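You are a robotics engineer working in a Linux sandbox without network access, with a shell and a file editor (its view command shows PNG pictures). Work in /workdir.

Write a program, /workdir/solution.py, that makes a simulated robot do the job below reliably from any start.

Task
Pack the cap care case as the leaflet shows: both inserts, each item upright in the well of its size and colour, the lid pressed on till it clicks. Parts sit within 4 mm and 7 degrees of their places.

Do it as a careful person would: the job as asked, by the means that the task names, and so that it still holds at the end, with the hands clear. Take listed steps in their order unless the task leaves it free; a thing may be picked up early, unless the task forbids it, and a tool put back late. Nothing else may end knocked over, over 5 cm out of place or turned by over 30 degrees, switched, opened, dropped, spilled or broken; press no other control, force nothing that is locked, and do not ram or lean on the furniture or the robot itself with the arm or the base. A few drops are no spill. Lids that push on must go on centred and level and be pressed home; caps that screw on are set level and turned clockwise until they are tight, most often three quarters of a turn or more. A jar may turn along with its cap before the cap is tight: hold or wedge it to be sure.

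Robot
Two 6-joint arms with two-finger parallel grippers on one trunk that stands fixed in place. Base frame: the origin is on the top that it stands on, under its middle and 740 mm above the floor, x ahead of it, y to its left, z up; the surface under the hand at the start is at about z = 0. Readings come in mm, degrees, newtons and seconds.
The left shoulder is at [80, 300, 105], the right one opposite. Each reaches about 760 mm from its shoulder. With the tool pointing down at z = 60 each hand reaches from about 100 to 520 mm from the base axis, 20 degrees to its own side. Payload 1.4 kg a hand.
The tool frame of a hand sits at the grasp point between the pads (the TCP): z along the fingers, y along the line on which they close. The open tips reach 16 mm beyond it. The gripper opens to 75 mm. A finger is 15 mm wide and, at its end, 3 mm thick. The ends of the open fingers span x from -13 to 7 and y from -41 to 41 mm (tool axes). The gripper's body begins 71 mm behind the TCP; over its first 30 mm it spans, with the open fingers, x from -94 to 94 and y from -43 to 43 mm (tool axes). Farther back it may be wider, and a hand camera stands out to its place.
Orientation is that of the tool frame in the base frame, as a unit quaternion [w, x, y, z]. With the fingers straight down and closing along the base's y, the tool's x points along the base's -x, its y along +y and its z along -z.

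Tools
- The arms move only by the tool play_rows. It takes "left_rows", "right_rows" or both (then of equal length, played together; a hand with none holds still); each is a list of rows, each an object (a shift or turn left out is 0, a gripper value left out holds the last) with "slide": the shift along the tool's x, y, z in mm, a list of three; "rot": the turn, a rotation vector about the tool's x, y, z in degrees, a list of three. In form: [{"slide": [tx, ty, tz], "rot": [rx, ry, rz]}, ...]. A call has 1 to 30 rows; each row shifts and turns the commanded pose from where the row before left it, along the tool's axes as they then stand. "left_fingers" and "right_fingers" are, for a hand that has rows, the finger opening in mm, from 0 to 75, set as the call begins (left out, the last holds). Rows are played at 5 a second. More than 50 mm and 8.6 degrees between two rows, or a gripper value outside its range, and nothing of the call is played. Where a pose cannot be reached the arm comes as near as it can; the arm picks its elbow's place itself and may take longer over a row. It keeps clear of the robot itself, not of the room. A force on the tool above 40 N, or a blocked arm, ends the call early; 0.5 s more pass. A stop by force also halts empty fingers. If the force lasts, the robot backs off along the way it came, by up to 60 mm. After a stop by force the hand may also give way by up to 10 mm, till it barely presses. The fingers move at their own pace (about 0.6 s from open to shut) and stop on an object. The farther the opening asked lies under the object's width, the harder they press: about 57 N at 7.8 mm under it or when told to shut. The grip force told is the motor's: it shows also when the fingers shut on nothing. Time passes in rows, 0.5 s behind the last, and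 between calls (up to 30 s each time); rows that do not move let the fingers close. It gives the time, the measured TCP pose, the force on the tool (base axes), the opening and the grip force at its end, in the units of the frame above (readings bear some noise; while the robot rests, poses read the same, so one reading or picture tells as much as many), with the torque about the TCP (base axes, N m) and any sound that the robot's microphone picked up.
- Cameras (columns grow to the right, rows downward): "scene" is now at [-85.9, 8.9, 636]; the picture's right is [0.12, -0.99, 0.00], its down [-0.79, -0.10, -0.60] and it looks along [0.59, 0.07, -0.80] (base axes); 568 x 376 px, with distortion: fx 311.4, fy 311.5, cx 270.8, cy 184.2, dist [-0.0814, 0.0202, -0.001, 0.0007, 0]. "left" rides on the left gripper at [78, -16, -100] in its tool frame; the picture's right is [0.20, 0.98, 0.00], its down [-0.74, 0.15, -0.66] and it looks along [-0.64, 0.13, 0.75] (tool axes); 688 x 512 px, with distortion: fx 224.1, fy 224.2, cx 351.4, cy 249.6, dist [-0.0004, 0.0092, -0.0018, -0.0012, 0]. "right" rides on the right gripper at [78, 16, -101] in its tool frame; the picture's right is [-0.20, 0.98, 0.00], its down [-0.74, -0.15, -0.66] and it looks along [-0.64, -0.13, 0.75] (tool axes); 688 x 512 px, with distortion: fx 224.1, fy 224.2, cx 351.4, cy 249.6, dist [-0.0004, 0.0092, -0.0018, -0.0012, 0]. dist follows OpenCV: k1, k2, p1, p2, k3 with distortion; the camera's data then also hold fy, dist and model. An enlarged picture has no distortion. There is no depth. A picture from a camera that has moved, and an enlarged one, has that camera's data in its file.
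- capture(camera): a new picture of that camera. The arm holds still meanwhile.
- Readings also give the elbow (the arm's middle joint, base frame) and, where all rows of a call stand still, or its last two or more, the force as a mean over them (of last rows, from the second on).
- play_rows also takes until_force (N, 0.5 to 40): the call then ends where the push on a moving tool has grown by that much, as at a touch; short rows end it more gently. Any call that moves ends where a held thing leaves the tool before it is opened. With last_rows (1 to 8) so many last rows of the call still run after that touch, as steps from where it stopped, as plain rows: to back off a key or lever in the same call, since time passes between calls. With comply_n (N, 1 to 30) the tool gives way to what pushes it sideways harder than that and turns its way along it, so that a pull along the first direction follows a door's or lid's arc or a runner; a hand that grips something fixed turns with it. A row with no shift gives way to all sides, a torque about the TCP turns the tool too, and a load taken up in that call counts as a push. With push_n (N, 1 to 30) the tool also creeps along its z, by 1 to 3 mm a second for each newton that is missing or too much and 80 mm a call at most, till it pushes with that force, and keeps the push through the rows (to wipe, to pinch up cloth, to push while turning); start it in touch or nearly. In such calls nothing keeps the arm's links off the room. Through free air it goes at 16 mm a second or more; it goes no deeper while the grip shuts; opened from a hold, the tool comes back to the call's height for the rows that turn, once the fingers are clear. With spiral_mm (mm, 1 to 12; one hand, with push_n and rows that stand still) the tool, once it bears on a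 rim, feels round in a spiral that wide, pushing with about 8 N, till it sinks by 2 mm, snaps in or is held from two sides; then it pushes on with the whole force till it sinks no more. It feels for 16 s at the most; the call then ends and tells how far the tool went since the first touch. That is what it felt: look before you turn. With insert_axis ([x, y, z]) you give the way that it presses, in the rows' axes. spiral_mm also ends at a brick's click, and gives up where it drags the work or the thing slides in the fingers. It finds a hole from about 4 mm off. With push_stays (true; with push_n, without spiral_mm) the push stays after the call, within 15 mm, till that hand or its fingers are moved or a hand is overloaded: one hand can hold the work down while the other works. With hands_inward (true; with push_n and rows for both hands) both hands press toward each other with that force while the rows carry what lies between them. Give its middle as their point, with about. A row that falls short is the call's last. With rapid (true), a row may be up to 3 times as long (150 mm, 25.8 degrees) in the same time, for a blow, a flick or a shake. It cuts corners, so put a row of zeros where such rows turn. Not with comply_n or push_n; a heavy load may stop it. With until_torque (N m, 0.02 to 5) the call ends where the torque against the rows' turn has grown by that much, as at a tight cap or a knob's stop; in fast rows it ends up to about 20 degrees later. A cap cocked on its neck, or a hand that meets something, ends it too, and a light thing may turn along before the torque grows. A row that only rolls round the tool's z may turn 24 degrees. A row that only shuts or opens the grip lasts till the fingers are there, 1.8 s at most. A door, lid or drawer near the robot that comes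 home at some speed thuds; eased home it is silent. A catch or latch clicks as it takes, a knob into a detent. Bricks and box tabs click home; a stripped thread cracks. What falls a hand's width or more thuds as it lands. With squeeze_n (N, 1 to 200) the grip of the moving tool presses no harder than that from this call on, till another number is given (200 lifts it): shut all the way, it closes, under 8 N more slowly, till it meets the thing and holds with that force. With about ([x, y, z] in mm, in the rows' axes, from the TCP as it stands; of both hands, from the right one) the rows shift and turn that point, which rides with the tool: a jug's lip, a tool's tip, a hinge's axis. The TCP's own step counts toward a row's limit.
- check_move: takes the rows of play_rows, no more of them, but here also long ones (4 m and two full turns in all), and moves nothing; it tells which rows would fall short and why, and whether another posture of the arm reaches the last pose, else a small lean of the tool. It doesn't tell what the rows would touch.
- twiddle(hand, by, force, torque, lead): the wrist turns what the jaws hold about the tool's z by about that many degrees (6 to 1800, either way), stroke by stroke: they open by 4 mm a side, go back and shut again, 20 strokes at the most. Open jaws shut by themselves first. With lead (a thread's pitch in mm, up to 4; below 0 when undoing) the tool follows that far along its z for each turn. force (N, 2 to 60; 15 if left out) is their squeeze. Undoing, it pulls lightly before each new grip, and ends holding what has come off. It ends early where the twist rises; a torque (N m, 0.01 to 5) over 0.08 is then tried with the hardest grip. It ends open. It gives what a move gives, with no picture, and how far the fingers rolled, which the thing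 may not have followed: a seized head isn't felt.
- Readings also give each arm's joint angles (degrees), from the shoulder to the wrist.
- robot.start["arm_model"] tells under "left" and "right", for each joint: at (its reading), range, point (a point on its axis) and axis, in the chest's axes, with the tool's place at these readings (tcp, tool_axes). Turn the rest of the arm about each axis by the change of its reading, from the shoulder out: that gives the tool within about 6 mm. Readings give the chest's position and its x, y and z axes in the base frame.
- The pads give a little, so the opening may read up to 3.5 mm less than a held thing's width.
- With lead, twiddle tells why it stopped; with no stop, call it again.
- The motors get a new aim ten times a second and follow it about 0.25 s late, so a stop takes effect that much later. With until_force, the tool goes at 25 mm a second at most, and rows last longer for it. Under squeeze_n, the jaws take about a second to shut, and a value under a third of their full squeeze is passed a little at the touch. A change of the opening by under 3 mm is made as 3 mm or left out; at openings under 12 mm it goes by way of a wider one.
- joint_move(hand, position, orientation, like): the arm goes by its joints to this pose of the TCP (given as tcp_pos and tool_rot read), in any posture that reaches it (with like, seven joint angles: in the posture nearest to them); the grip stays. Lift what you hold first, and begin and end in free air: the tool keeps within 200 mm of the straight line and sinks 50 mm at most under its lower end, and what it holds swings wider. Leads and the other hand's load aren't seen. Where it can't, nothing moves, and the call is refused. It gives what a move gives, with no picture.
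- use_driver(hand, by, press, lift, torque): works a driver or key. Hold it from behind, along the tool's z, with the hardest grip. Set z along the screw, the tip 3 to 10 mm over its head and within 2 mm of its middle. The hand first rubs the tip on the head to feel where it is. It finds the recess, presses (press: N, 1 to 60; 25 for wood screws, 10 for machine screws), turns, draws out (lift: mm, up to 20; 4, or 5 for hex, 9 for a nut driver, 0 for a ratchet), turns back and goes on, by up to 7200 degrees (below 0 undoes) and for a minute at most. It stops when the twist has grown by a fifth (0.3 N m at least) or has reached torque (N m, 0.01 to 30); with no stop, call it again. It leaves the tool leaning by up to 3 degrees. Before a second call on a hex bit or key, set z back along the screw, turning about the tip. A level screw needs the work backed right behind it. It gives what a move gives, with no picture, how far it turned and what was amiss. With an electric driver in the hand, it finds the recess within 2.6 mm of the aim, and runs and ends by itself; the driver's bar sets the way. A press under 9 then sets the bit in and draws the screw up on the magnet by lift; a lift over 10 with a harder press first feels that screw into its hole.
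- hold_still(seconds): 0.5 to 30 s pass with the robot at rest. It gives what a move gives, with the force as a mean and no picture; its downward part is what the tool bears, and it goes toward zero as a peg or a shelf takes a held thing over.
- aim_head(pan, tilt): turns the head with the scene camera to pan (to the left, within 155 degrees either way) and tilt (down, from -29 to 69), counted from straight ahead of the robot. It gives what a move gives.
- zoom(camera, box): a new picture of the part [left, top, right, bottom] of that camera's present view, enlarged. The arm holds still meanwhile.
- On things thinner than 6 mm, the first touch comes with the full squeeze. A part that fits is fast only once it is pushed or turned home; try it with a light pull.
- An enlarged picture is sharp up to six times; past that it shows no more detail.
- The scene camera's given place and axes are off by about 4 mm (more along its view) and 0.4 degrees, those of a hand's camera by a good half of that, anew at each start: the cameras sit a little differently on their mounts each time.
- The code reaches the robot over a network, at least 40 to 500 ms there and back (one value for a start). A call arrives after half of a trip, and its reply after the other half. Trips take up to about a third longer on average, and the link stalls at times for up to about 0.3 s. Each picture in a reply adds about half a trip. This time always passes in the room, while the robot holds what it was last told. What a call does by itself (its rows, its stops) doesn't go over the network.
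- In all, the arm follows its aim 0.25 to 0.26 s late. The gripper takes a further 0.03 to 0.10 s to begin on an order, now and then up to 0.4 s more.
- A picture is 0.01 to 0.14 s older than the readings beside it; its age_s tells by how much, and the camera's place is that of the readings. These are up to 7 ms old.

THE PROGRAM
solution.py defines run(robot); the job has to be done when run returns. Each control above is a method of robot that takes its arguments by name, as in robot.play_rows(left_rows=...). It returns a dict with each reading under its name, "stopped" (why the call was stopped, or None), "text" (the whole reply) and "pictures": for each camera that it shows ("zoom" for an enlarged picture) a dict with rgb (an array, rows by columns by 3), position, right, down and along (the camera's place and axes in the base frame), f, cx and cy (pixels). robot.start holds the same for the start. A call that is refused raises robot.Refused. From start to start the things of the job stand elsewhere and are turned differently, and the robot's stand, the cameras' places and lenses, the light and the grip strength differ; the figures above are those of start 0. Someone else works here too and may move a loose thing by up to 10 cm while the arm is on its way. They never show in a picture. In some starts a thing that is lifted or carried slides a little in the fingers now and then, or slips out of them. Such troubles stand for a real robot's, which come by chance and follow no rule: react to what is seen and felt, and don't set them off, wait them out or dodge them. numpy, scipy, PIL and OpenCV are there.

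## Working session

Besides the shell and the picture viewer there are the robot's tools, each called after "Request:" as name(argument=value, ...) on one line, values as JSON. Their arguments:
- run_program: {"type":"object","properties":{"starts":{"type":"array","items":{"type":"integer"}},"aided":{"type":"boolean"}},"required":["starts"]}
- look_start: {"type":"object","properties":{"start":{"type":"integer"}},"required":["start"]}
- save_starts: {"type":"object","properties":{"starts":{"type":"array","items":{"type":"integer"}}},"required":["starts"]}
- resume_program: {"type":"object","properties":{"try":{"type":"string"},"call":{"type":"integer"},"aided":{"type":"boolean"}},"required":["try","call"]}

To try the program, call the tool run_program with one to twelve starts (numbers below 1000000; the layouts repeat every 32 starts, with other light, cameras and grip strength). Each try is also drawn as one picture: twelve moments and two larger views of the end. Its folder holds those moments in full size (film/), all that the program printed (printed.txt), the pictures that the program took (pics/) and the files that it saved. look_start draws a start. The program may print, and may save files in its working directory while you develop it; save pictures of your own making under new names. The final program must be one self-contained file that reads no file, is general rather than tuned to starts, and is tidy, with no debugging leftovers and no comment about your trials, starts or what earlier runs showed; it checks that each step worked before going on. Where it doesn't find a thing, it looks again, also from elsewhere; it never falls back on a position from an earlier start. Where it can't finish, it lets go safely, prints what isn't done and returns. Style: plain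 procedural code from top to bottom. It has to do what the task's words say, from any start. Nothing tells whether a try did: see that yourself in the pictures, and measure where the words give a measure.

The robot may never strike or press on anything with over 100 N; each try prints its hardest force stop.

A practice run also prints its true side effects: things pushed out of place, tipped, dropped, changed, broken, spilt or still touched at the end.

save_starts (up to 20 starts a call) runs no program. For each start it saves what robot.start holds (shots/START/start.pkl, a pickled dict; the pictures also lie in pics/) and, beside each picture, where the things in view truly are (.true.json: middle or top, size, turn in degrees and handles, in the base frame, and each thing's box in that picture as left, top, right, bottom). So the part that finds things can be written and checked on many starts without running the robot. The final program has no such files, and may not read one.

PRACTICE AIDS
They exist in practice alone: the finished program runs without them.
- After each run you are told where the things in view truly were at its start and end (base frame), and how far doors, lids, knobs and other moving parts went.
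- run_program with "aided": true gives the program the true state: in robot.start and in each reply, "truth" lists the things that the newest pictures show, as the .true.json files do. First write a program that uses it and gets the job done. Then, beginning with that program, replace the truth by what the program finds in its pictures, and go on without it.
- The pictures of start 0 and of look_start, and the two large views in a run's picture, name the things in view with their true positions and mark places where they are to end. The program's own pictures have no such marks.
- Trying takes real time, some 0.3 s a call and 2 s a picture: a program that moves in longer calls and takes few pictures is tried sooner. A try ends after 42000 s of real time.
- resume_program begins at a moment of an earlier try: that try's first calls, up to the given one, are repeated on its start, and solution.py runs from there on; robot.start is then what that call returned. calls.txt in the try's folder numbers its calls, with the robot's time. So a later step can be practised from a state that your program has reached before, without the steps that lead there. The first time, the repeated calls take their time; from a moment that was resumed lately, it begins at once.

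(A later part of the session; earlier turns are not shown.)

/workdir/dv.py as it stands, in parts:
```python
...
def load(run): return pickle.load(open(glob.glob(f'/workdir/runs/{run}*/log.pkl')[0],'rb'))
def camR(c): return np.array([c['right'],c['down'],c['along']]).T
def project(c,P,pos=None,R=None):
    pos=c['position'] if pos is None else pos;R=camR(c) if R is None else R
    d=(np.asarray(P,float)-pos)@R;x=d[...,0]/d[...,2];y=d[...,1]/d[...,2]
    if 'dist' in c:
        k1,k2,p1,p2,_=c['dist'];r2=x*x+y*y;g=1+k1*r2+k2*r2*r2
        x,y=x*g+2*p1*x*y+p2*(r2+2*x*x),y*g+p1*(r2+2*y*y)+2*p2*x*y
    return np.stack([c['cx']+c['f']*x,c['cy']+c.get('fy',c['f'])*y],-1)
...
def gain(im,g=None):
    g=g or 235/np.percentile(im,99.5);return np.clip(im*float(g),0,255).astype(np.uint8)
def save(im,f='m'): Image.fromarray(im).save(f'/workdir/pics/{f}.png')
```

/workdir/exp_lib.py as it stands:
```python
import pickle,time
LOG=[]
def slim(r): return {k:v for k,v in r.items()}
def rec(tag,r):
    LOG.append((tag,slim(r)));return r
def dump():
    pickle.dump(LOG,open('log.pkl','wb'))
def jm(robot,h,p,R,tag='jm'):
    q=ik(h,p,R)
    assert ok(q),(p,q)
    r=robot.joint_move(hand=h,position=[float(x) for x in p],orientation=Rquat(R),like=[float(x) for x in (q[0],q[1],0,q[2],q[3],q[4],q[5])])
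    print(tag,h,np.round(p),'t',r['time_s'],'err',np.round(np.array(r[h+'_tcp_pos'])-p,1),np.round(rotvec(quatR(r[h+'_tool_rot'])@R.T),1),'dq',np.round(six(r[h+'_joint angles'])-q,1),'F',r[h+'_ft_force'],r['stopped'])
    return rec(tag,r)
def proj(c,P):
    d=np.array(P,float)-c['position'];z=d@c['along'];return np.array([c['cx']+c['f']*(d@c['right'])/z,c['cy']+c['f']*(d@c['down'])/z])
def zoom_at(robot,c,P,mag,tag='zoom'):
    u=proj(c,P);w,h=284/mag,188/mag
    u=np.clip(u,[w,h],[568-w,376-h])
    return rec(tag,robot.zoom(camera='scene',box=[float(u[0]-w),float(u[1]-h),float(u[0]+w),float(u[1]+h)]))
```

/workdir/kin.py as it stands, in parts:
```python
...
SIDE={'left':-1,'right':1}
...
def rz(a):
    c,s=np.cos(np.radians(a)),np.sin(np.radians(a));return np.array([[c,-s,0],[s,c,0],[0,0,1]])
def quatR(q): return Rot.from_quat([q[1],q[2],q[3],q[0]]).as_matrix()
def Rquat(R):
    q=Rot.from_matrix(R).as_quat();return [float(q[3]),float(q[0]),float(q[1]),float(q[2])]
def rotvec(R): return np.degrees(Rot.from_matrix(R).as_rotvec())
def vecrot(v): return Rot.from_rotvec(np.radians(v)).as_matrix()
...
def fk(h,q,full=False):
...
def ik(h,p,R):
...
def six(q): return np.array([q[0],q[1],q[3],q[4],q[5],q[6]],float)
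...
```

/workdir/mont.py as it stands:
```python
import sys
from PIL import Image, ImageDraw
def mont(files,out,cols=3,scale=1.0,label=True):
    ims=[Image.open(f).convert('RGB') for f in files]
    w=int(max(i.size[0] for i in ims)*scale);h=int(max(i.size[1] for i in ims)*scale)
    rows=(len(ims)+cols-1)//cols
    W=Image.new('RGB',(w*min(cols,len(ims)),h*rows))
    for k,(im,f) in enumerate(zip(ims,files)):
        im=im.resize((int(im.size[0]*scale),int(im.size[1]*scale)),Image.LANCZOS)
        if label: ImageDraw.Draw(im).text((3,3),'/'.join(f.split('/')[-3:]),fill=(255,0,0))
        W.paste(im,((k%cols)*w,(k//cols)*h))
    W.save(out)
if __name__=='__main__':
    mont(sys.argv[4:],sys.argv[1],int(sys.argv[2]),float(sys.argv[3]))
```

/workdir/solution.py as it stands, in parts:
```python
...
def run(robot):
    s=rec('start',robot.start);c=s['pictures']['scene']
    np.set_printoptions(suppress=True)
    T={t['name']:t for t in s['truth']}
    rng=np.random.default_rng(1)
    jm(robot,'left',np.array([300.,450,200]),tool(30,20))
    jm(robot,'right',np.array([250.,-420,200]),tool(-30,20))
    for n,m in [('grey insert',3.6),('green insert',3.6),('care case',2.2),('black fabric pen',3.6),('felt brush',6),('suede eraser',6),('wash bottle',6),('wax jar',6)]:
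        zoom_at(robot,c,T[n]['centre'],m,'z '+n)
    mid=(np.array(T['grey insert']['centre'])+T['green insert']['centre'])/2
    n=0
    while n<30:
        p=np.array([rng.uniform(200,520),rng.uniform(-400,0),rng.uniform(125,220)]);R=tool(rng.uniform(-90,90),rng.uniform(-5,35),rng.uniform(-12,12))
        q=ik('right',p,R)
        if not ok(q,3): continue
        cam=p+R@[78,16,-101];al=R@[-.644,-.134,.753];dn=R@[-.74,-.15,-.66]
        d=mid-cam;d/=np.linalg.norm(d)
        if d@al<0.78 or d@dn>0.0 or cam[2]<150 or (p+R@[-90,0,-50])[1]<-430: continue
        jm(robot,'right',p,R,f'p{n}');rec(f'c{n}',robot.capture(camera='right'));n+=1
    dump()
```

View /workdir/pics/m.png

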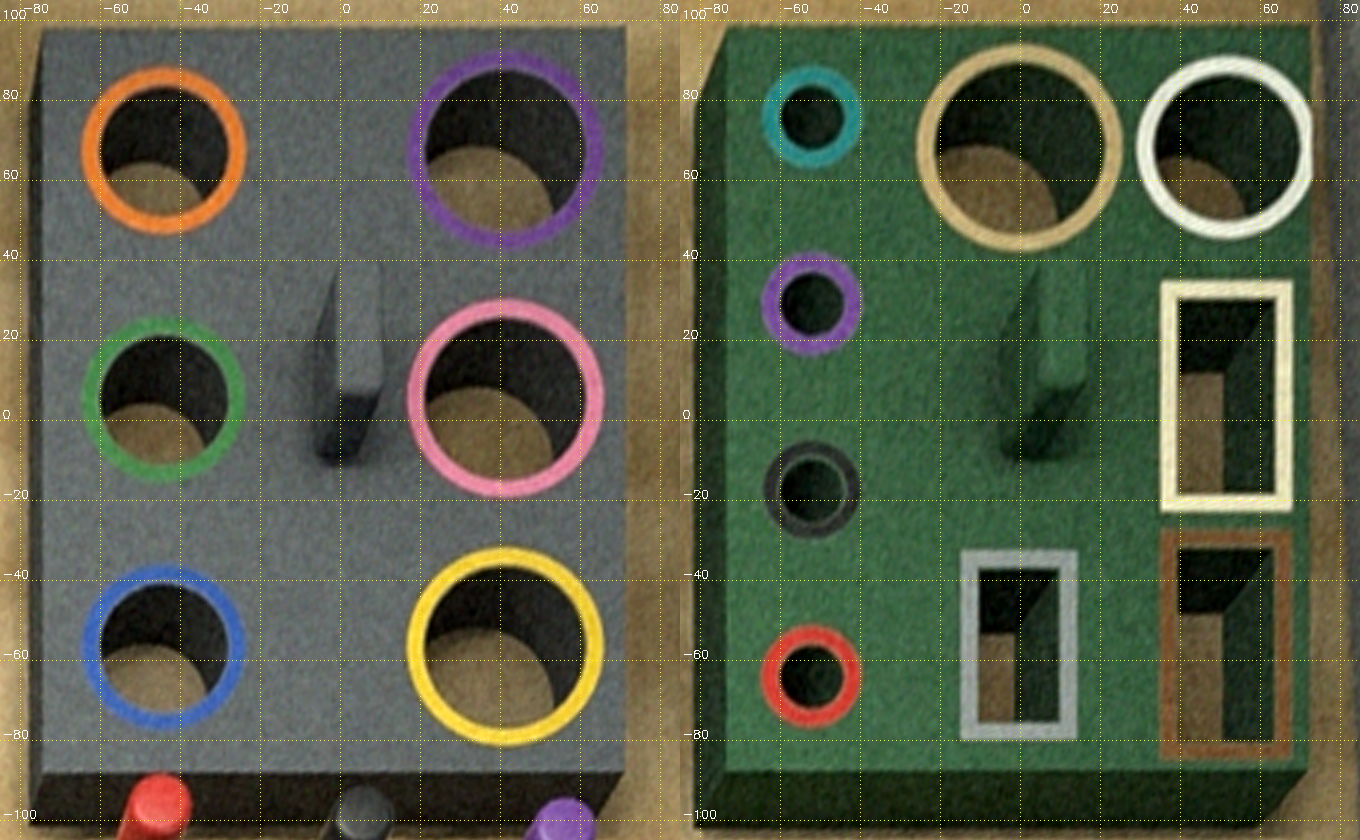

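```bash
cd /workdir
cat > trk.py <<'E'
from dv import *
COL=dict(orange=(235,120,40),green=(70,150,70),blue=(55,100,200),purple=(120,70,160),pink=(235,130,165),yellow=(250,205,40),teal=(40,150,150),black=(45,45,45),red=(215,50,45),tan=(200,170,115),white=(235,235,225),cream=(240,230,185),brown=(115,80,50),grey=(145,150,155))
BODY={'grey insert':(85,90,95),'green insert':(52,95,58)}
WELLS={'grey insert':[(-42,62,16,'orange'),(-42,0,16,'green'),(-42,-62,16,'blue'),(42,62,20,'purple'),(42,0,20,'pink'),(42,-62,20,'yellow')],
'green insert':[(-51,69,8,'teal'),(-51,23,8,'purple'),(-51,-23,8,'black'),(-51,-69,8,'red'),(0,62,21,'tan'),(52,62,18,'white'),(52,0,(12,24),'cream'),(52,-60,(12,24),'brown'),(0,-60,(10,19),'grey')]}
TOP=22
def loop(r,grow,step=4):
    if np.isscalar(r):
        n=max(12,int(2*np.pi*(r+grow)/step));a=np.arange(n)*2*np.pi/n;N=np.c_[np.cos(a),np.sin(a),0*a];return N*(r+grow),N
    P=[];N=[]
    a,b=r[0]+grow,r[1]+grow
    for n,t,d,l in (((1,0,0),(0,1,0),a,b),((-1,0,0),(0,1,0),a,b),((0,1,0),(1,0,0),b,a),((0,-1,0),(1,0,0),b,a)):
        for s in np.linspace(-l+2,l-2,max(2,int(2*l/step))): P.append(np.array(n)*d+np.array(t)*s);N.append(n)
    return np.array(P),np.array(N,float)
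def insert_model(name):
    P=[];N=[];E=[];I=[];TP=[];TC=[]
    for i,(x,y,r,c) in enumerate(WELLS[name]):
        p,n=loop(r,4.5);P.append(p+[x,y,TOP]);N.append(n);E+=[np.subtract(BODY[name],COL[c])]*len(p);I+=[i]*len(p)
        p,n=loop(r,0);P.append(p+[x,y,TOP]);N.append(n);E+=[np.subtract(COL[c],(30,30,28))]*len(p);I+=[i+20]*len(p)
        p,n=loop(r,2.2,6);TP.append(p+[x,y,TOP]);TC+=[COL[c]]*len(p)
        p,n=loop(r,8,6);k=np.abs(p[:,0]+x)<70;TP.append(p[k]+[x,y,TOP]);TC+=[BODY[name]]*k.sum()
    p,n=loop((72,92),0,8);P.append(p+[0,0,TOP]);N.append(n);E+=[(0,0,0)]*len(p);I+=[50]*len(p)
    return np.vstack(P),np.vstack(N),np.array(E,float),np.array(I),np.vstack(TP),np.array(TC,float)
def sample(im,u):
    sh=u.shape[:-1];u=u.reshape(-1,sh[-1],2).astype(np.float32)
    return cv2.remap(im,u[...,0],u[...,1],cv2.INTER_LINEAR,borderMode=cv2.BORDER_REPLICATE).reshape(*sh,-1)
def edges(im,u,n,E,L,valid):
    k=np.arange(-L-1,L+1.01,.5);pr=sample(im,u[:,None]+k[None,:,None]*n[:,None])
    D=(pr[:,2:]-pr[:,:-2]);k=k[1:-1]
    e=np.linalg.norm(E,axis=1);S=np.where(e[:,None]>0,np.einsum('nkc,nc->nk',D,E/np.maximum(e,1)[:,None]),np.linalg.norm(D,axis=2))
    j=np.argmax((S*np.exp(-.5*(k/L)**2))[:,1:-1],1)+1;i=np.arange(len(u))
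    a,b,c=S[i,j-1],S[i,j],S[i,j+1];good=(b>=a)&(b>=c)&(b>2)&valid
    return k[j]+.25*(a-c)/np.minimum(a-2*b+c,-1e-6)*good,good*np.minimum(b/8,1)
def handmask(c):
    m=np.zeros(c['rgb'].shape[:2],np.uint8)
    if 'dist' in c and m.shape[0]==512: cv2.fillPoly(m,[np.array([(288,218),(310,340),(410,340),(405,198),(540,305),(500,512),(240,512),(170,370)])],1)
    return m
def moved(pos,R,x,piv):
    Q=vecrot(x[3:]);return piv+Q@(pos-piv)+x[:3],Q@R
def fit_cam(c,P,N,E,TP,TC,piv,coarse=True,pos=None,R=None):
    pos=c['position'] if pos is None else pos;R=camR(c) if R is None else R
    im=cv2.GaussianBlur(c['rgb'].astype(np.float32),(0,0),.7);hm=handmask(c);H,W=hm.shape
    def vis(u): return (u[...,0]>3)&(u[...,1]>3)&(u[...,0]<W-4)&(u[...,1]<H-4)&(sample(hm,u)[...,0]==0)
    if coarse:
        rng=np.random.default_rng(0);best=np.zeros(6);bl=cv2.GaussianBlur(im,(0,0),1.5)
        k=((TP-pos)@R)[:,2]>40;tp,tc=TP[k],TC[k]
        def sc(x):
            u=project(c,tp,*moved(pos,R,x,piv));w=vis(u).astype(float)[:,None]
            if w.sum()<30: return 0
            a=sample(bl,u);a=a-(a*w).sum(0)/w.sum();b=tc-(tc*w).sum(0)/w.sum()
            f=lambda v:v-.7*v.mean(1,keepdims=True);a=f(a);b=f(b)
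            return (a*b*w).sum()/np.sqrt((a*a*w).sum()*(b*b*w).sum())*(w.sum()/len(w))**.3
        X=rng.normal(size=(1200,6))*[6,6,5,3,3,3]
        for s in (.5,.3,.15,.08,0):
            v=np.array([sc(x) for x in X]);top=X[np.argsort(-v)[:8]];X=np.vstack([top,np.repeat(top,30,0)+rng.normal(size=(240,6))*[6,6,5,3,3,3]*s])
        pos,R=moved(pos,R,top[0],piv)
    for L in (4,3,2,2,1.5,1.5):
        u=project(c,P,pos,R);t=project(c,P+np.cross([0,0,1],N)*.1,pos,R)-u;n=np.c_[t[:,1],-t[:,0]];n/=np.linalg.norm(n,axis=1)[:,None]
        n*=np.sign(((project(c,P+N*.1,pos,R)-u)*n).sum(1))[:,None]
        d,w=edges(im,u,n,E,L,vis(u)&(((P-pos)@R)[:,2]>40))
        J=np.array([((project(c,P,*moved(pos,R,e*.01,piv))-u)*n).sum(1)/.01 for e in np.eye(6)]).T
        x=np.zeros(6)
        for it in range(6):
            r=d-J@x;ww=w/(1+(r/(.25*L))**2)**(2 if it else 0);A=J.T@(J*ww[:,None])+np.eye(6)*1e-3;x=np.linalg.solve(A,J.T@(ww*d))
        pos,R=moved(pos,R,x,piv)
    return pos,R,dict(u=u,n=n,r=r,w=ww,cov=np.linalg.inv(A)*.3**2,vis=vis(u))
def world(T,names):
    o=[[] for i in range(6)]
    for k,nm in enumerate(names):
        P,N,E,I,TP,TC=insert_model(nm);t=T[nm];Q=rz(t['yaw']);c=[t['centre'][0],t['centre'][1],0]
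        for l,v in zip(o,(P@Q.T+c,N@Q.T,E,I+100*k,TP@Q.T+c,TC)): l.append(v)
    return [np.concatenate(l) for l in o]
def draw(c,u,w=None,s=1):
    im=cv2.resize(gain(c['rgb']),None,fx=s,fy=s,interpolation=cv2.INTER_CUBIC)
    for i,p in enumerate(u):
        if np.all(np.abs(p)<5000): cv2.circle(im,tuple(int(v) for v in np.round(((p+.5)*s-.5)*8)),6,(0,255,255) if w is None or w[i]>.2 else (255,0,255),-1,cv2.LINE_AA,3)
    return im
E
cat > a1.py <<'E'
from trk import *
L=dict(load('007'))
T={t['name']:t for t in L['start']['truth']}
P,N,E,I,TP,TC=world(T,['grey insert','green insert'])
out=[];ims=[]
for k in range(30):
    r=L[f'p{k}'];c=L[f'c{k}']['pictures']['right'];p=np.array(r['right_tcp_pos'])
    pos,R,o=fit_cam(c,P,N,E,TP,TC,p)
    Q=R@camR(c).T;dp=pos+Q@(p-c['position'])-p;Rt=quatR(r['right_tool_rot'])
    print(k,six(r['right_joint angles']).round(),'dp',dp.round(1),'rot',rotvec(Q).round(1),'tool',(Rt.T@rotvec(Q)).round(1),int(o['w'].sum()),int(o['vis'].sum()),np.sqrt(np.diag(o['cov']))[[0,3]])
    out.append((r,c,pos,R,o));ims.append(draw(c,o['u'],o['w']))
pickle.dump(out,open('a1.pkl','wb'))
save(np.vstack([np.hstack(ims[:2]),np.hstack(ims[2:4])]))
E
time python3 a1.py
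```

```text
0 [ -9.  -3.  94.  70.  79. -56.] dp [-3.4 -0.1  7.1] rot [ 0.1 -2.1  0.7] tool [ 1.2 -1.6 -0.9] 378 947 [0.15 0.03]
1 [ 4. 11. 74. 80. 96.  2.] dp [-1.3  4.2  5.6] rot [ 0.2 -2.   0.6] tool [-0.3 -2.1 -0.3] 371 910 [0.14 0.03]
2 [ 40. -18. 111.  66.  88.  -0.] dp [-5.4  7.1  4.6] rot [ 1.  -1.7  0.5] tool [ 0.1 -1.9 -0.7] 257 760 [0.15 0.03]
3 [ -8. -17. 112.  79.  95.  26.] dp [-0.9  3.4  3.3] rot [-0.2 -2.8  0.3] tool [-1.4 -2.4 -0. ] 312 837 [0.11 0.02]
4 [11. 28. 69. 79. 82. 13.] dp [-1.   4.1  3.9] rot [ 0.4 -2.2  0.5] tool [-0.5 -2.1 -0.8] 352 953 [0.08 0.02]
5 [ 25. -20. 116.  69.  93. -35.] dp [-5.1  4.9  5.4] rot [ 1.1 -1.6  0.6] tool [ 0.7 -1.8 -0.4] 329 982 [0.1  0.03]
6 [ 23. -20. 124.  42.  98.  20.] dp [-4.4  6.   6.1] rot [ 0.4 -2.1  0.8] tool [-0.8 -2.1 -0.6] 346 1024 [0.08 0.02]
7 [  3. -31. 116.  72. 103.  21.] dp [-3.   5.5  4.8] rot [-0.1 -2.6  0.6] tool [-1.  -2.5 -0.1] 369 1001 [0.11 0.02]
8 [ 18.  36.  54.  80. 103.  85.] dp [1.2 3.3 7.4] rot [ 1.  -1.3  0.6] tool [-1.7  0.4 -0.1] 255 802 [0.09 0.03]
9 [28. -2. 93. 79. 97. 28.] dp [-3.2  7.7  2.8] rot [ 0.6 -2.2  0.6] tool [-0.7 -2.2 -0.4] 324 925 [0.15 0.04]
10 [ -3.  12.  82.  82.  70. -82.] dp [-1.8 -0.4  6. ] rot [ 0.3 -2.   0.6] tool [ 1.6 -0.7 -1.2] 278 738 [0.15 0.03]
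11 [  0. -17. 107.  76.  90.  -4.] dp [-2.3  4.2  5.6] rot [-0.  -2.4  0.4] tool [ 0.1 -2.4 -0.4] 330 935 [0.14 0.04]
12 [ 17. -15. 109.  72.  78.  -5.] dp [-2.4  5.1  5.5] rot [ 0.5 -2.2  0.3] tool [ 0.3 -2.1 -0.8] 354 952 [0.12 0.03]
13 [ 25. -13. 106.  77.  94.   1.] dp [-3.1  7.3  4.3] rot [ 0.8 -1.8  0.4] tool [-0.1 -2.  -0.3] 335 934 [0.13 0.03]
14 [  9.  -9.  92.  79. 103.  64.] dp [-1.   4.6  7.5] rot [ 0.2 -1.9  0.7] tool [-1.8 -0.8 -0.3] 332 828 [0.18 0.04]
15 [ 14.  25.  63.  85.  87. -24.] dp [-2.4  3.7  4.2] rot [ 0.5 -2.1  0.3] tool [ 0.8 -2.  -0.4] 301 808 [0.14 0.03]
16 [  8.  -8. 100.  84.  95.  69.] dp [0.2 4.7 4.1] rot [ 0.1 -2.5  0.5] tool [-2.3 -1.1 -0.3] 283 831 [0.13 0.03]
17 [ 11.  -9.  97.  76. 106.  41.] dp [-2.   5.   4.5] rot [ 0.3 -2.2  0.4] tool [-1.5 -1.7  0.1] 320 927 [0.13 0.03]
18 [ 23. -21. 109.  76. 101.  33.] dp [-2.9  8.4  4.3] rot [ 0.4 -2.3  0.6] tool [-1.  -2.2 -0.3] 317 958 [0.14 0.03]
19 [-13.   7.  85.  76.  78. -20.] dp [-1.6  1.7  6.4] rot [-0.4 -2.2  0.6] tool [ 0.5 -2.  -1. ] 400 1025 [0.11 0.03]
20 [14. 22. 60. 83. 98. 37.] dp [-0.4  5.6  5.1] rot [ 0.3 -1.8  0.7] tool [-1.2 -1.5 -0.4] 316 869 [0.17 0.04]
21 [ 38.  -3.  95.  81. 108.  48.] dp [-4.   9.   1.3] rot [ 0.7 -1.8  0.6] tool [-1.1 -1.7  0. ] 293 887 [0.18 0.04]
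22 [ 37. -16. 117.  63. 114.  34.] dp [-4.4  9.1  2.6] rot [ 0.7 -1.8  0.7] tool [-0.9 -1.8  0. ] 317 941 [0.13 0.03]
23 [ 31. -20. 113.  71. 100.  22.] dp [-3.8  8.3  3.4] rot [ 0.7 -2.   0.5] tool [-0.5 -2.1 -0.3] 292 918 [0.17 0.04]
24 [  9. -15. 101.  73. 104.  39.] dp [-2.1  5.4  5.5] rot [ 0.1 -2.2  0.5] tool [-1.4 -1.8 -0. ] 340 927 [0.13 0.03]
25 [ 3. 19. 74. 74. 99. 70.] dp [0.4 3.  7.7] rot [ 0.3 -1.9  0.9] tool [-2.  -0.3 -0.5] 310 765 [0.13 0.04]
26 [  0.  -8. 108.  77.  63. -82.] dp [-3.3  0.5  5.8] rot [ 0.5 -2.4  0.4] tool [ 1.9 -0.8 -1.4] 243 651 [0.1  0.03]
27 [ 45. -30. 111.  75.  98.  -2.] dp [-7.4  8.3  5.2] rot [ 1.2 -1.4  0.6] tool [-0.1 -1.9 -0.4] 337 1025 [0.16 0.03]
28 [42. 16. 79. 73. 98. 48.] dp [-4.5  7.5  3.1] rot [ 0.9 -1.7  0.9] tool [-1.3 -1.6 -0.7] 298 972 [0.17 0.03]
29 [ -9.  26.  66.  80.  72. -60.] dp [-2.4 -1.2  5.9] rot [ 0.4 -2.3  0.5] tool [ 1.3 -1.6 -1. ] 318 834 [0.13 0.03]
real	0m12.888s
user	0m12.615s
sys	0m0.293s
```

```bash
cd /workdir; cat > a2.py <<'E'
from trk import *
import trk
from scipy.optimize import least_squares
L=dict(load('007'))
T={t['name']:t for t in L['start']['truth']}
out=pickle.load(open('a1.pkl','rb'))
names=['grey insert','green insert']
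# geometry params: per well dx,dy,d_outer,d_inner ; outline 4 ; green pose is absorbed by wells
P,N,E,I,TP,TC=world(T,names)
ids=sorted(set(I));wells=[i for i in ids if i%100<20]
G=np.zeros((len(P),3,len(wells)*4+8))
for k,i in enumerate(wells):
    m=(I==i)|(I==i+20);Q=rz(T[names[i//100]]['yaw'])
    G[m,:,4*k]=Q[:,0];G[m,:,4*k+1]=Q[:,1];G[I==i,:,4*k+2]=N[I==i];G[I==i+20,:,4*k+3]=N[I==i+20]
for k in range(2):
    Q=rz(T[names[k]]['yaw'])
    for j,n in enumerate([(1,0,0),(-1,0,0),(0,1,0),(0,-1,0)]):
        m=(I==50+100*k)&(N@(Q@n)>.9);G[m,:,len(wells)*4+4*k+j]=N[m]
g=np.zeros(G.shape[2]);poses=[(o[2],o[3]) for o in out]
for it in range(3):
    Pg=P+G@g;A=np.eye(len(g))*.05;b=-.05*g;tot=0
    for k,(r,c,_,_,_) in enumerate(out):
        piv=np.array(r['right_tcp_pos']);pos,R,o=fit_cam(c,Pg,N,E,TP,TC,piv,False,*poses[k]);poses[k]=(pos,R)
        u=project(c,Pg,pos,R);n=o['n']
        Jc=np.array([((project(c,Pg,*moved(pos,R,e*.01,piv))-u)*n).sum(1)/.01 for e in np.eye(6)]).T
        Jp=np.array([((project(c,Pg+e*.01,pos,R)-u)*n).sum(1)/.01 for e in np.eye(3)]).T
        Jg=np.einsum('ni,nij->nj',Jp,G);w=o['w']*(1+(o['r']/.375)**2)**2/(1+(o['r']/.7)**2)**2
        Hc=Jc.T@(Jc*w[:,None]);B=Jc.T@(Jg*w[:,None]);A+=Jg.T@(Jg*w[:,None])-B.T@np.linalg.solve(Hc,B);b+=Jg.T@(w*o['r'])-B.T@np.linalg.solve(Hc,Jc.T@(w*o['r']));tot+=o['w'].sum()
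    g+=np.linalg.solve(A,b);print(tot)
for k,i in enumerate(wells): print(WELLS[names[i//100]][i%100],g[4*k:4*k+4])
print(g[-8:])
pickle.dump(poses,open('a2.pkl','wb'))
E
time python3 a2.py
```

```text
9618.045434277126
12818.902569908056
13700.768063050957
(-42, 62, 16, 'orange') [-0.37 -0.23  0.15 -0.32]
(-42, 0, 16, 'green') [-0.39  0.24 -0.   -0.27]
(-42, -62, 16, 'blue') [-0.48  0.71  0.09 -0.25]
(42, 62, 20, 'purple') [ 0.45 -0.32  0.42 -0.45]
(42, 0, 20, 'pink') [ 0.41  0.24 -0.02 -0.04]
(42, -62, 20, 'yellow') [ 0.35  0.78 -0.06  0.12]
(-51, 69, 8, 'teal') [-0.05  0.34  0.25 -0.63]
(-51, 23, 8, 'purple') [-0.1   0.27  0.27 -0.55]
(-51, -23, 8, 'black') [-0.14  0.28 -0.61 -0.76]
(-51, -69, 8, 'red') [-0.14  0.19  0.06 -0.3 ]
(0, 62, 21, 'tan') [ 0.32 -0.34  0.15 -0.21]
(52, 62, 18, 'white') [-0.09 -0.38  0.1  -0.31]
(52, 0, (12, 24), 'cream') [-0.11  0.27  0.11 -0.04]
(52, -60, (12, 24), 'brown') [-0.21 -1.21  0.17 -0.2 ]
(0, -60, (10, 19), 'grey') [ 0.34 -1.08  0.11  0.01]
[0.52 0.52 0.16 0.07 0.62 0.3  0.01 0.01]
real	0m1.549s
user	0m2.706s
sys	0m0.180s
```

View /workdir/pics/m.png

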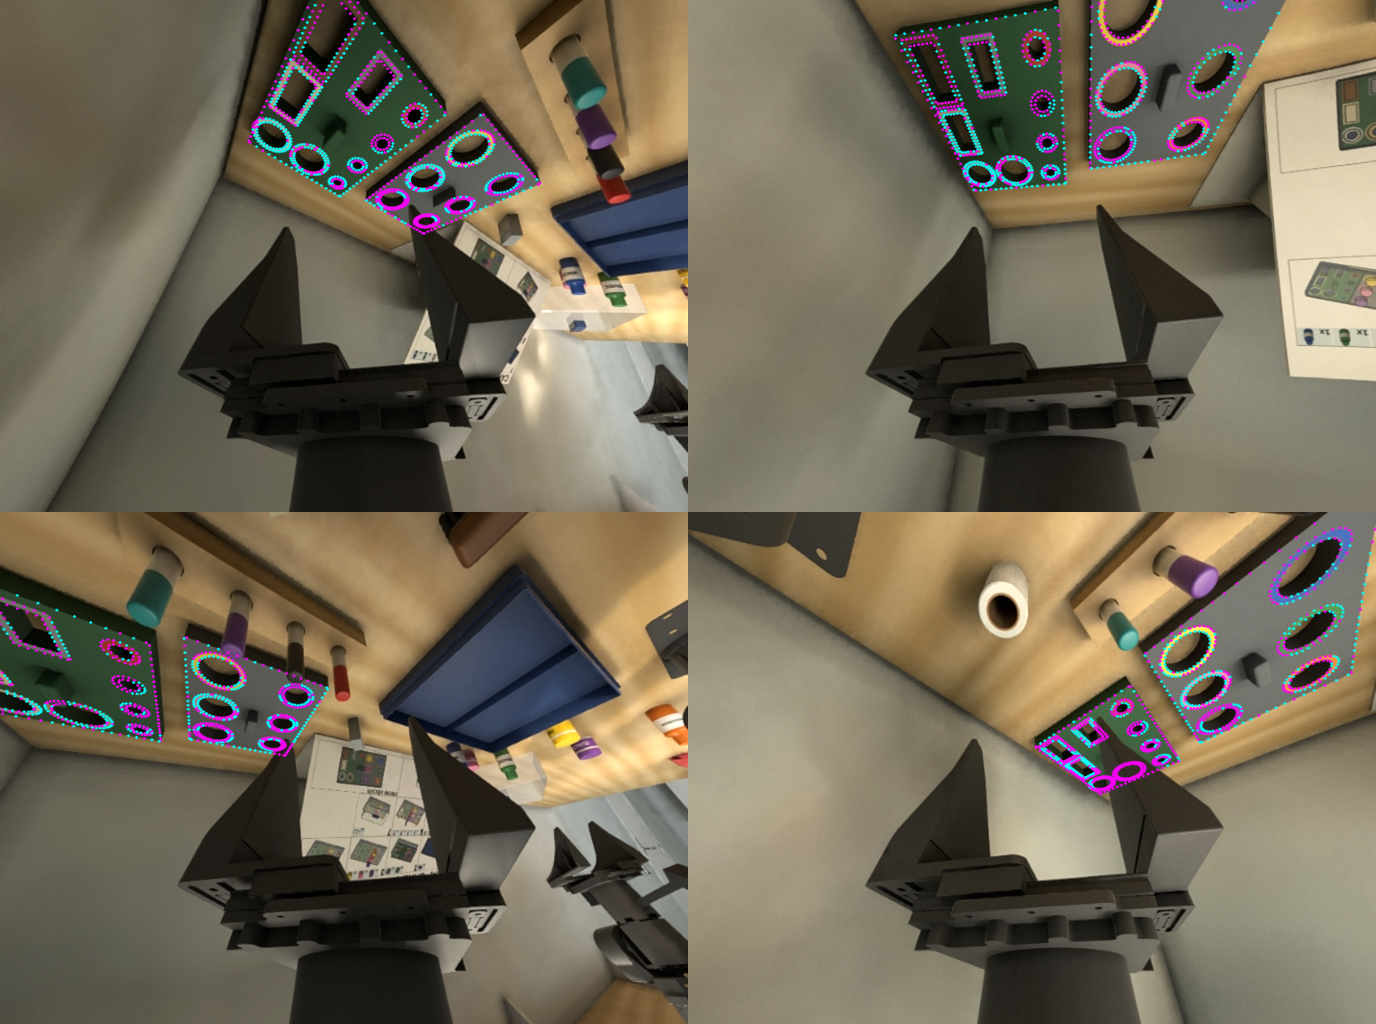

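```bash
cd /workdir; cat > a3.py <<'E'
from trk import *
from scipy.optimize import least_squares
out=pickle.load(open('a1.pkl','rb'));poses=pickle.load(open('a2.pkl','rb'))
h='right'
D=[]
for (r,c,_,_,_),(pos,R) in zip(out,poses):
    p=np.array(r['right_tcp_pos']);Rt=quatR(r['right_tool_rot']);q=ik(h,p,Rt)
    D.append((q,Rt.T@(c['position']-p),Rt.T@camR(c),pos,R))
mp=np.mean([d[1] for d in D],0);print(mp,np.std([d[1] for d in D],0));mR=Rot.from_matrix([d[2] for d in D]).mean().as_matrix()
def torque(h,q):
    p,R,pts,ax=fk(h,q,True)
    ms=[(1,1.4,(pts[1]+pts[2])/2),(2,1.0,(pts[2]+pts[3])/2),(3,.45,(pts[3]+pts[4])/2),(4,.35,pts[4]),(5,.6,p+R@[-38,0,-90])]
    return np.array([sum(np.cross(c-pts[j],[0,0,-9.81*m])@ax[j] for k,m,c in ms if k>=j)/1000 for j in range(6)])
TQ=np.array([torque(h,d[0]) for d in D]);print(TQ.min(0),TQ.max(0))
def res(x,use):
    o=[]
    for (q,_,_,pos,R),tq in zip(D,TQ):
        dq=x[:6]+use[0]*x[18:24]*tq+use[1]*x[24:30]*np.tanh(tq/.02)+use[2]*x[30:36]*(q-[0,0,90,70,90,0])/57
        p,Rt=fk(h,q+dq);cp=p+Rt@(mp+x[6:9]);cR=Rt@vecrot(x[9:12])@mR
        W=vecrot(x[15:18]);cp=W@(cp-[420,-260,0])+[420,-260,0]+x[12:15];cR=W@cR
        o+=list((cp-pos)/.5)+list(rotvec(cR@R.T)/.1)
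    return np.r_[o,x[:6]/3,x[6:9]/2,x[9:12]/.3,x[12:15]/[1,1,2],x[15:18]/[.1,.1,.5],x[18:]/1]
for use in [(0,0,0),(1,0,0),(1,1,0),(1,1,1),(0,0,1)]:
    s=least_squares(res,np.zeros(36),args=(use,));r=s.fun[:180].reshape(-1,6)*[.5,.5,.5,.1,.1,.1]
    print(use,'rms',r.std(0),s.cost);print(s.x.reshape(-1,6))
print(r)
E
time python3 a3.py
```

```text
[  78.32   16.16 -101.42] [0.3  0.36 0.29]
[ 0.    0.78  4.66  0.06 -0.16 -0.01] [0.   9.5  5.39 0.69 0.17 0.01]
(0, 0, 0) rms [0.46 0.5  0.46 0.08 0.11 0.11] 126.4035153930376
[[-0.09  0.29 -0.37 -1.51 -0.61 -0.47]
 [ 0.94  2.37 -2.36  0.04 -0.27 -0.11]
 [-7.08 -0.8   2.4  -0.06 -0.44  0.02]
 [ 0.    0.    0.    0.    0.    0.  ]
 [ 0.    0.    0.    0.    0.    0.  ]
 [ 0.    0.    0.    0.    0.    0.  ]]
(1, 0, 0) rms [0.34 0.54 0.47 0.07 0.07 0.11] 110.7219917546089
[[-0.09  0.03  0.   -1.72 -0.61 -0.5 ]
 [ 0.99  2.4  -1.79  0.03 -0.28 -0.11]
 [-6.55 -0.71  4.03 -0.05 -0.5  -0.02]
 [ 0.    0.03 -0.02  0.31  0.5   0.47]
 [ 0.    0.    0.    0.    0.    0.  ]
 [ 0.    0.    0.    0.    0.    0.  ]]
(1, 1, 0) rms [0.34 0.54 0.47 0.06 0.07 0.1 ] 105.10694106965195
[[-0.1   0.04 -0.06 -1.49 -0.59 -0.5 ]
 [ 1.08  2.42 -1.47  0.02 -0.31 -0.11]
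 [-6.49 -0.72  4.28 -0.05 -0.51 -0.01]
 [ 0.    0.03 -0.01  0.32 -0.39  0.  ]
 [-0.    0.   -0.01 -0.19  0.11  0.23]
 [ 0.    0.    0.    0.    0.    0.  ]]
(1, 1, 1) rms [0.26 0.52 0.46 0.06 0.08 0.1 ] 101.2075452852724
[[-0.11 -0.07  0.4  -1.4  -0.58 -0.51]
 [ 1.11  2.38 -1.23  0.02 -0.3  -0.11]
 [-6.4  -0.69  4.01 -0.04 -0.49 -0.03]
 [-0.    0.06 -0.14  0.28 -0.13  0.01]
 [ 0.   -0.01  0.04 -0.16  0.11  0.28]
 [ 0.11 -0.07  0.16 -0.06  0.15 -0.01]]
(0, 0, 1) rms [0.28 0.53 0.47 0.08 0.08 0.11] 108.8948023418766
[[-0.1   0.22 -0.32 -1.43 -0.61 -0.52]
 [ 1.03  2.36 -1.72  0.03 -0.27 -0.11]
 [-6.5  -0.69  3.18 -0.04 -0.49 -0.04]
 [-0.    0.    0.   -0.   -0.    0.  ]
 [ 0.    0.   -0.    0.   -0.   -0.  ]
 [ 0.06  0.32  0.12 -0.19 -0.15 -0.03]]
[[-0.05  1.04  0.14 -0.1  -0.01 -0.07]
 [-0.43  0.76 -0.17 -0.12 -0.09  0.02]
 [ 0.26 -0.63 -0.63  0.05 -0.01  0.14]
 [ 0.47  0.65  0.65 -0.05  0.24  0.07]
 [-0.34 -0.32  0.15  0.15 -0.05  0.02]
 [ 0.36  0.11 -0.44 -0.13 -0.11  0.1 ]
 [-0.22  0.   -0.01  0.03 -0.04 -0.03]
 [ 0.17  0.62  1.03 -0.    0.08  0.09]
 [-0.1   0.2  -0.41 -0.01 -0.14 -0.04]
 [ 0.05  0.02  0.31 -0.01  0.14  0.27]
 [-0.34 -0.5  -0.61  0.01 -0.08 -0.14]
 [ 0.04 -0.11  0.07  0.09  0.01 -0.05]
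 [-0.27  0.12 -0.26  0.08 -0.04  0.08]
 [ 0.31 -0.46 -0.2  -0.13 -0.   -0.11]
 [ 0.12  0.28  0.03  0.03 -0.09 -0.2 ]
 [-0.18  0.99 -0.18  0.08 -0.02  0.03]
 [ 0.16  0.24  0.09  0.02  0.01  0.01]
 [-0.3   0.48  0.23 -0.03 -0.06  0.12]
 [ 0.42 -0.79  0.77  0.13  0.11  0.04]
 [-0.23 -0.12 -0.05  0.09  0.02 -0.02]
 [ 0.13 -0.55 -0.53 -0.06 -0.07 -0.14]
 [ 0.07 -0.74  1.08  0.11  0.01  0.1 ]
 [ 0.12 -0.78  0.22 -0.01  0.03 -0.06]
 [-0.09  0.02 -0.11 -0.01 -0.03  0.12]
 [-0.    0.44 -0.05  0.05 -0.04 -0.09]
 [ 0.21  0.19 -0.96 -0.11  0.1  -0.23]
 [ 0.45 -0.53  0.05 -0.03  0.11 -0.1 ]
 [ 0.38 -0.39 -0.75  0.01 -0.13  0.08]
 [ 0.71 -0.7   0.02  0.05  0.08 -0.08]
 [-0.25  0.62  0.33 -0.05 -0.02  0.02]]
real	0m4.775s
user	0m4.944s
sys	0m0.028s
```

```bash
cd /workdir
cat > e3.py <<'E'
def jq(robot,h,q):
    p,R=fk(h,q)
    r=robot.joint_move(hand=h,position=[float(x) for x in p],orientation=Rquat(R),like=[float(x) for x in (q[0],q[1],0,q[2],q[3],q[4],q[5])])
    if r['stopped'] or np.abs(six(r[h+'_joint angles'])-q).max()>2: print(h,q,r['stopped'],r[h+'_joint angles'])
    return r
def run(robot):
    s=rec('start',robot.start);c=s['pictures']['scene']
    for h in SIDE:
        q=six(s[h+'_joint angles'])
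        jq(robot,h,np.array([q[0],-10,72,80,90,q[5]]));r=jq(robot,h,np.array([0,-35,72,55,90,0.]))
    rec('park',r)
    for pan in (66,22,-22,-66):
        robot.aim_head(pan=pan,tilt=58)
        if abs(pan)<30: rec(f'wide{pan}',robot.capture(camera='scene'))
        for y in (-.22,.22):
            w,hh=284/620*c['f'],188/620*c['f'];v=np.clip(c['cy']+y*c['f'],hh,376-hh)
            rec(f'tile{pan} {y}',robot.zoom(camera='scene',box=[c['cx']-w,float(v-hh),c['cx']+w,float(v+hh)]))
    dump()
E
cat kin.py exp_lib.py e3.py > solution.py
```

```text
(no output)
```

Request:
run_program(starts=[12,14], aided=true)

```text
start 12: the program ran to its end; ended at 21 s after 18 calls; force stops 0; side effects: none; picture: runs/008_start12/film.png
truly, at the start (base frame, mm): care case middle [307.0, -255.0, 16.0], turned 93.0 degrees; grey insert middle [514.0, -582.0, 21.0], turned -88.0 degrees; wash bottle middle [287.0, -47.0, 39.0], turned -46.0 degrees; rinse bottle middle [100.0, -95.0, 39.0], turned 26.0 degrees; proofer bottle middle [374.0, 61.0, 39.0], turned 169.0 degrees; wax jar middle [268.0, 44.0, 22.0], turned 29.0 degrees; paste jar middle [109.0, -12.0, 22.0], turned 172.0 degrees; balm jar middle [219.0, 209.0, 22.0], turned -166.0 degrees; green insert middle [509.0, -756.0, 21.0], turned -90.0 degrees; red fabric pen middle [365.0, -518.0, 44.0], turned -87.0 degrees; black fabric pen middle [367.0, -563.0, 44.0], turned -87.0 degrees; purple fabric pen middle [369.0, -608.0, 44.0], turned -87.0 degrees; teal fabric pen middle [372.0, -653.0, 44.0], turned -87.0 degrees; suede eraser middle [195.0, -681.0, 22.0], turned 140.0 degrees; sweatband tape middle [137.0, -446.0, 21.0], turned -33.0 degrees; felt brush middle [284.0, -513.0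, 22.0], turned 147.0 degrees
truly, at the end (base frame, mm): care case middle [307.0, -255.0, 16.0], turned 93.0 degrees; grey insert middle [514.0, -582.0, 21.0], turned -88.0 degrees; wash bottle middle [287.0, -47.0, 39.0], turned -46.0 degrees; rinse bottle middle [100.0, -95.0, 39.0], turned 26.0 degrees; proofer bottle middle [374.0, 61.0, 39.0], turned 169.0 degrees; wax jar middle [268.0, 44.0, 22.0], turned 29.0 degrees; paste jar middle [109.0, -12.0, 22.0], turned 172.0 degrees; green insert middle [509.0, -756.0, 21.0], turned -90.0 degrees; red fabric pen middle [365.0, -518.0, 44.0], turned -87.0 degrees; black fabric pen middle [367.0, -563.0, 44.0], turned -87.0 degrees; purple fabric pen middle [369.0, -608.0, 44.0], turned -87.0 degrees; teal fabric pen middle [372.0, -653.0, 44.0], turned -87.0 degrees; suede eraser middle [195.0, -681.0, 22.0], turned 140.0 degrees; sweatband tape middle [137.0, -446.0, 21.0], turned -33.0 degrees; felt brush middle [284.0, -513.0, 22.0], turned 147.0 degrees; stain soap middle [449.0, -468.0, 22.0], turned 93.0 degrees

start 14: the program ran to its end; ended at 17 s after 18 calls; force stops 0; side effects: none; picture: runs/008_start14/film.png
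truly, at the start (base frame, mm): care case middle [368.0, -175.0, 16.0], turned -99.0 degrees; grey insert middle [545.0, -449.0, 21.0], turned -101.0 degrees; wash bottle middle [304.0, 109.0, 39.0], turned 39.0 degrees; rinse bottle middle [193.0, -28.0, 39.0], turned -18.0 degrees; proofer bottle middle [288.0, 226.0, 39.0], turned 155.0 degrees; wax jar middle [355.0, 234.0, 22.0], turned 45.0 degrees; paste jar middle [183.0, 118.0, 22.0], turned 69.0 degrees; balm jar middle [81.0, -135.0, 22.0], turned -92.0 degrees; green insert middle [465.0, -652.0, 21.0], turned 89.0 degrees; red fabric pen middle [373.0, -396.0, 44.0], turned -92.0 degrees; black fabric pen middle [372.0, -441.0, 44.0], turned -92.0 degrees; purple fabric pen middle [370.0, -486.0, 44.0], turned -92.0 degrees; teal fabric pen middle [368.0, -531.0, 44.0], turned -92.0 degrees; suede eraser middle [255.0, -461.0, 22.0], turned 96.0 degrees; sweatband tape middle [206.0, -351.0, 21.0], turned -81.0 degrees; felt brush middle [129.0, -207.0, 22.0], turned 27.0 degrees
truly, at the end (base frame, mm): care case middle [368.0, -175.0, 16.0], turned -99.0 degrees; grey insert middle [545.0, -449.0, 21.0], turned -101.0 degrees; wash bottle middle [304.0, 109.0, 39.0], turned 39.0 degrees; rinse bottle middle [193.0, -28.0, 39.0], turned -18.0 degrees; proofer bottle middle [288.0, 226.0, 39.0], turned 155.0 degrees; wax jar middle [355.0, 234.0, 22.0], turned 45.0 degrees; paste jar middle [183.0, 118.0, 22.0], turned 69.0 degrees; balm jar middle [81.0, -135.0, 22.0], turned -92.0 degrees; green insert middle [465.0, -652.0, 21.0], turned 89.0 degrees; red fabric pen middle [373.0, -396.0, 44.0], turned -92.0 degrees; black fabric pen middle [372.0, -441.0, 44.0], turned -92.0 degrees; purple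 fabric pen middle [370.0, -486.0, 44.0], turned -92.0 degrees; teal fabric pen middle [368.0, -531.0, 44.0], turned -92.0 degrees; suede eraser middle [255.0, -461.0, 22.0], turned 96.0 degrees; sweatband tape middle [206.0, -351.0, 21.0], turned -81.0 degrees; felt brush middle [129.0, -207.0, 22.0], turned 27.0 degrees
```

```bash
cd /workdir; D=$(ls -d runs/*start14|tail -1); python3 mont.py pics/m.png 3 1 $(ls $D/pics/*.png | grep -v 000_)
```

```text
(no output)
```

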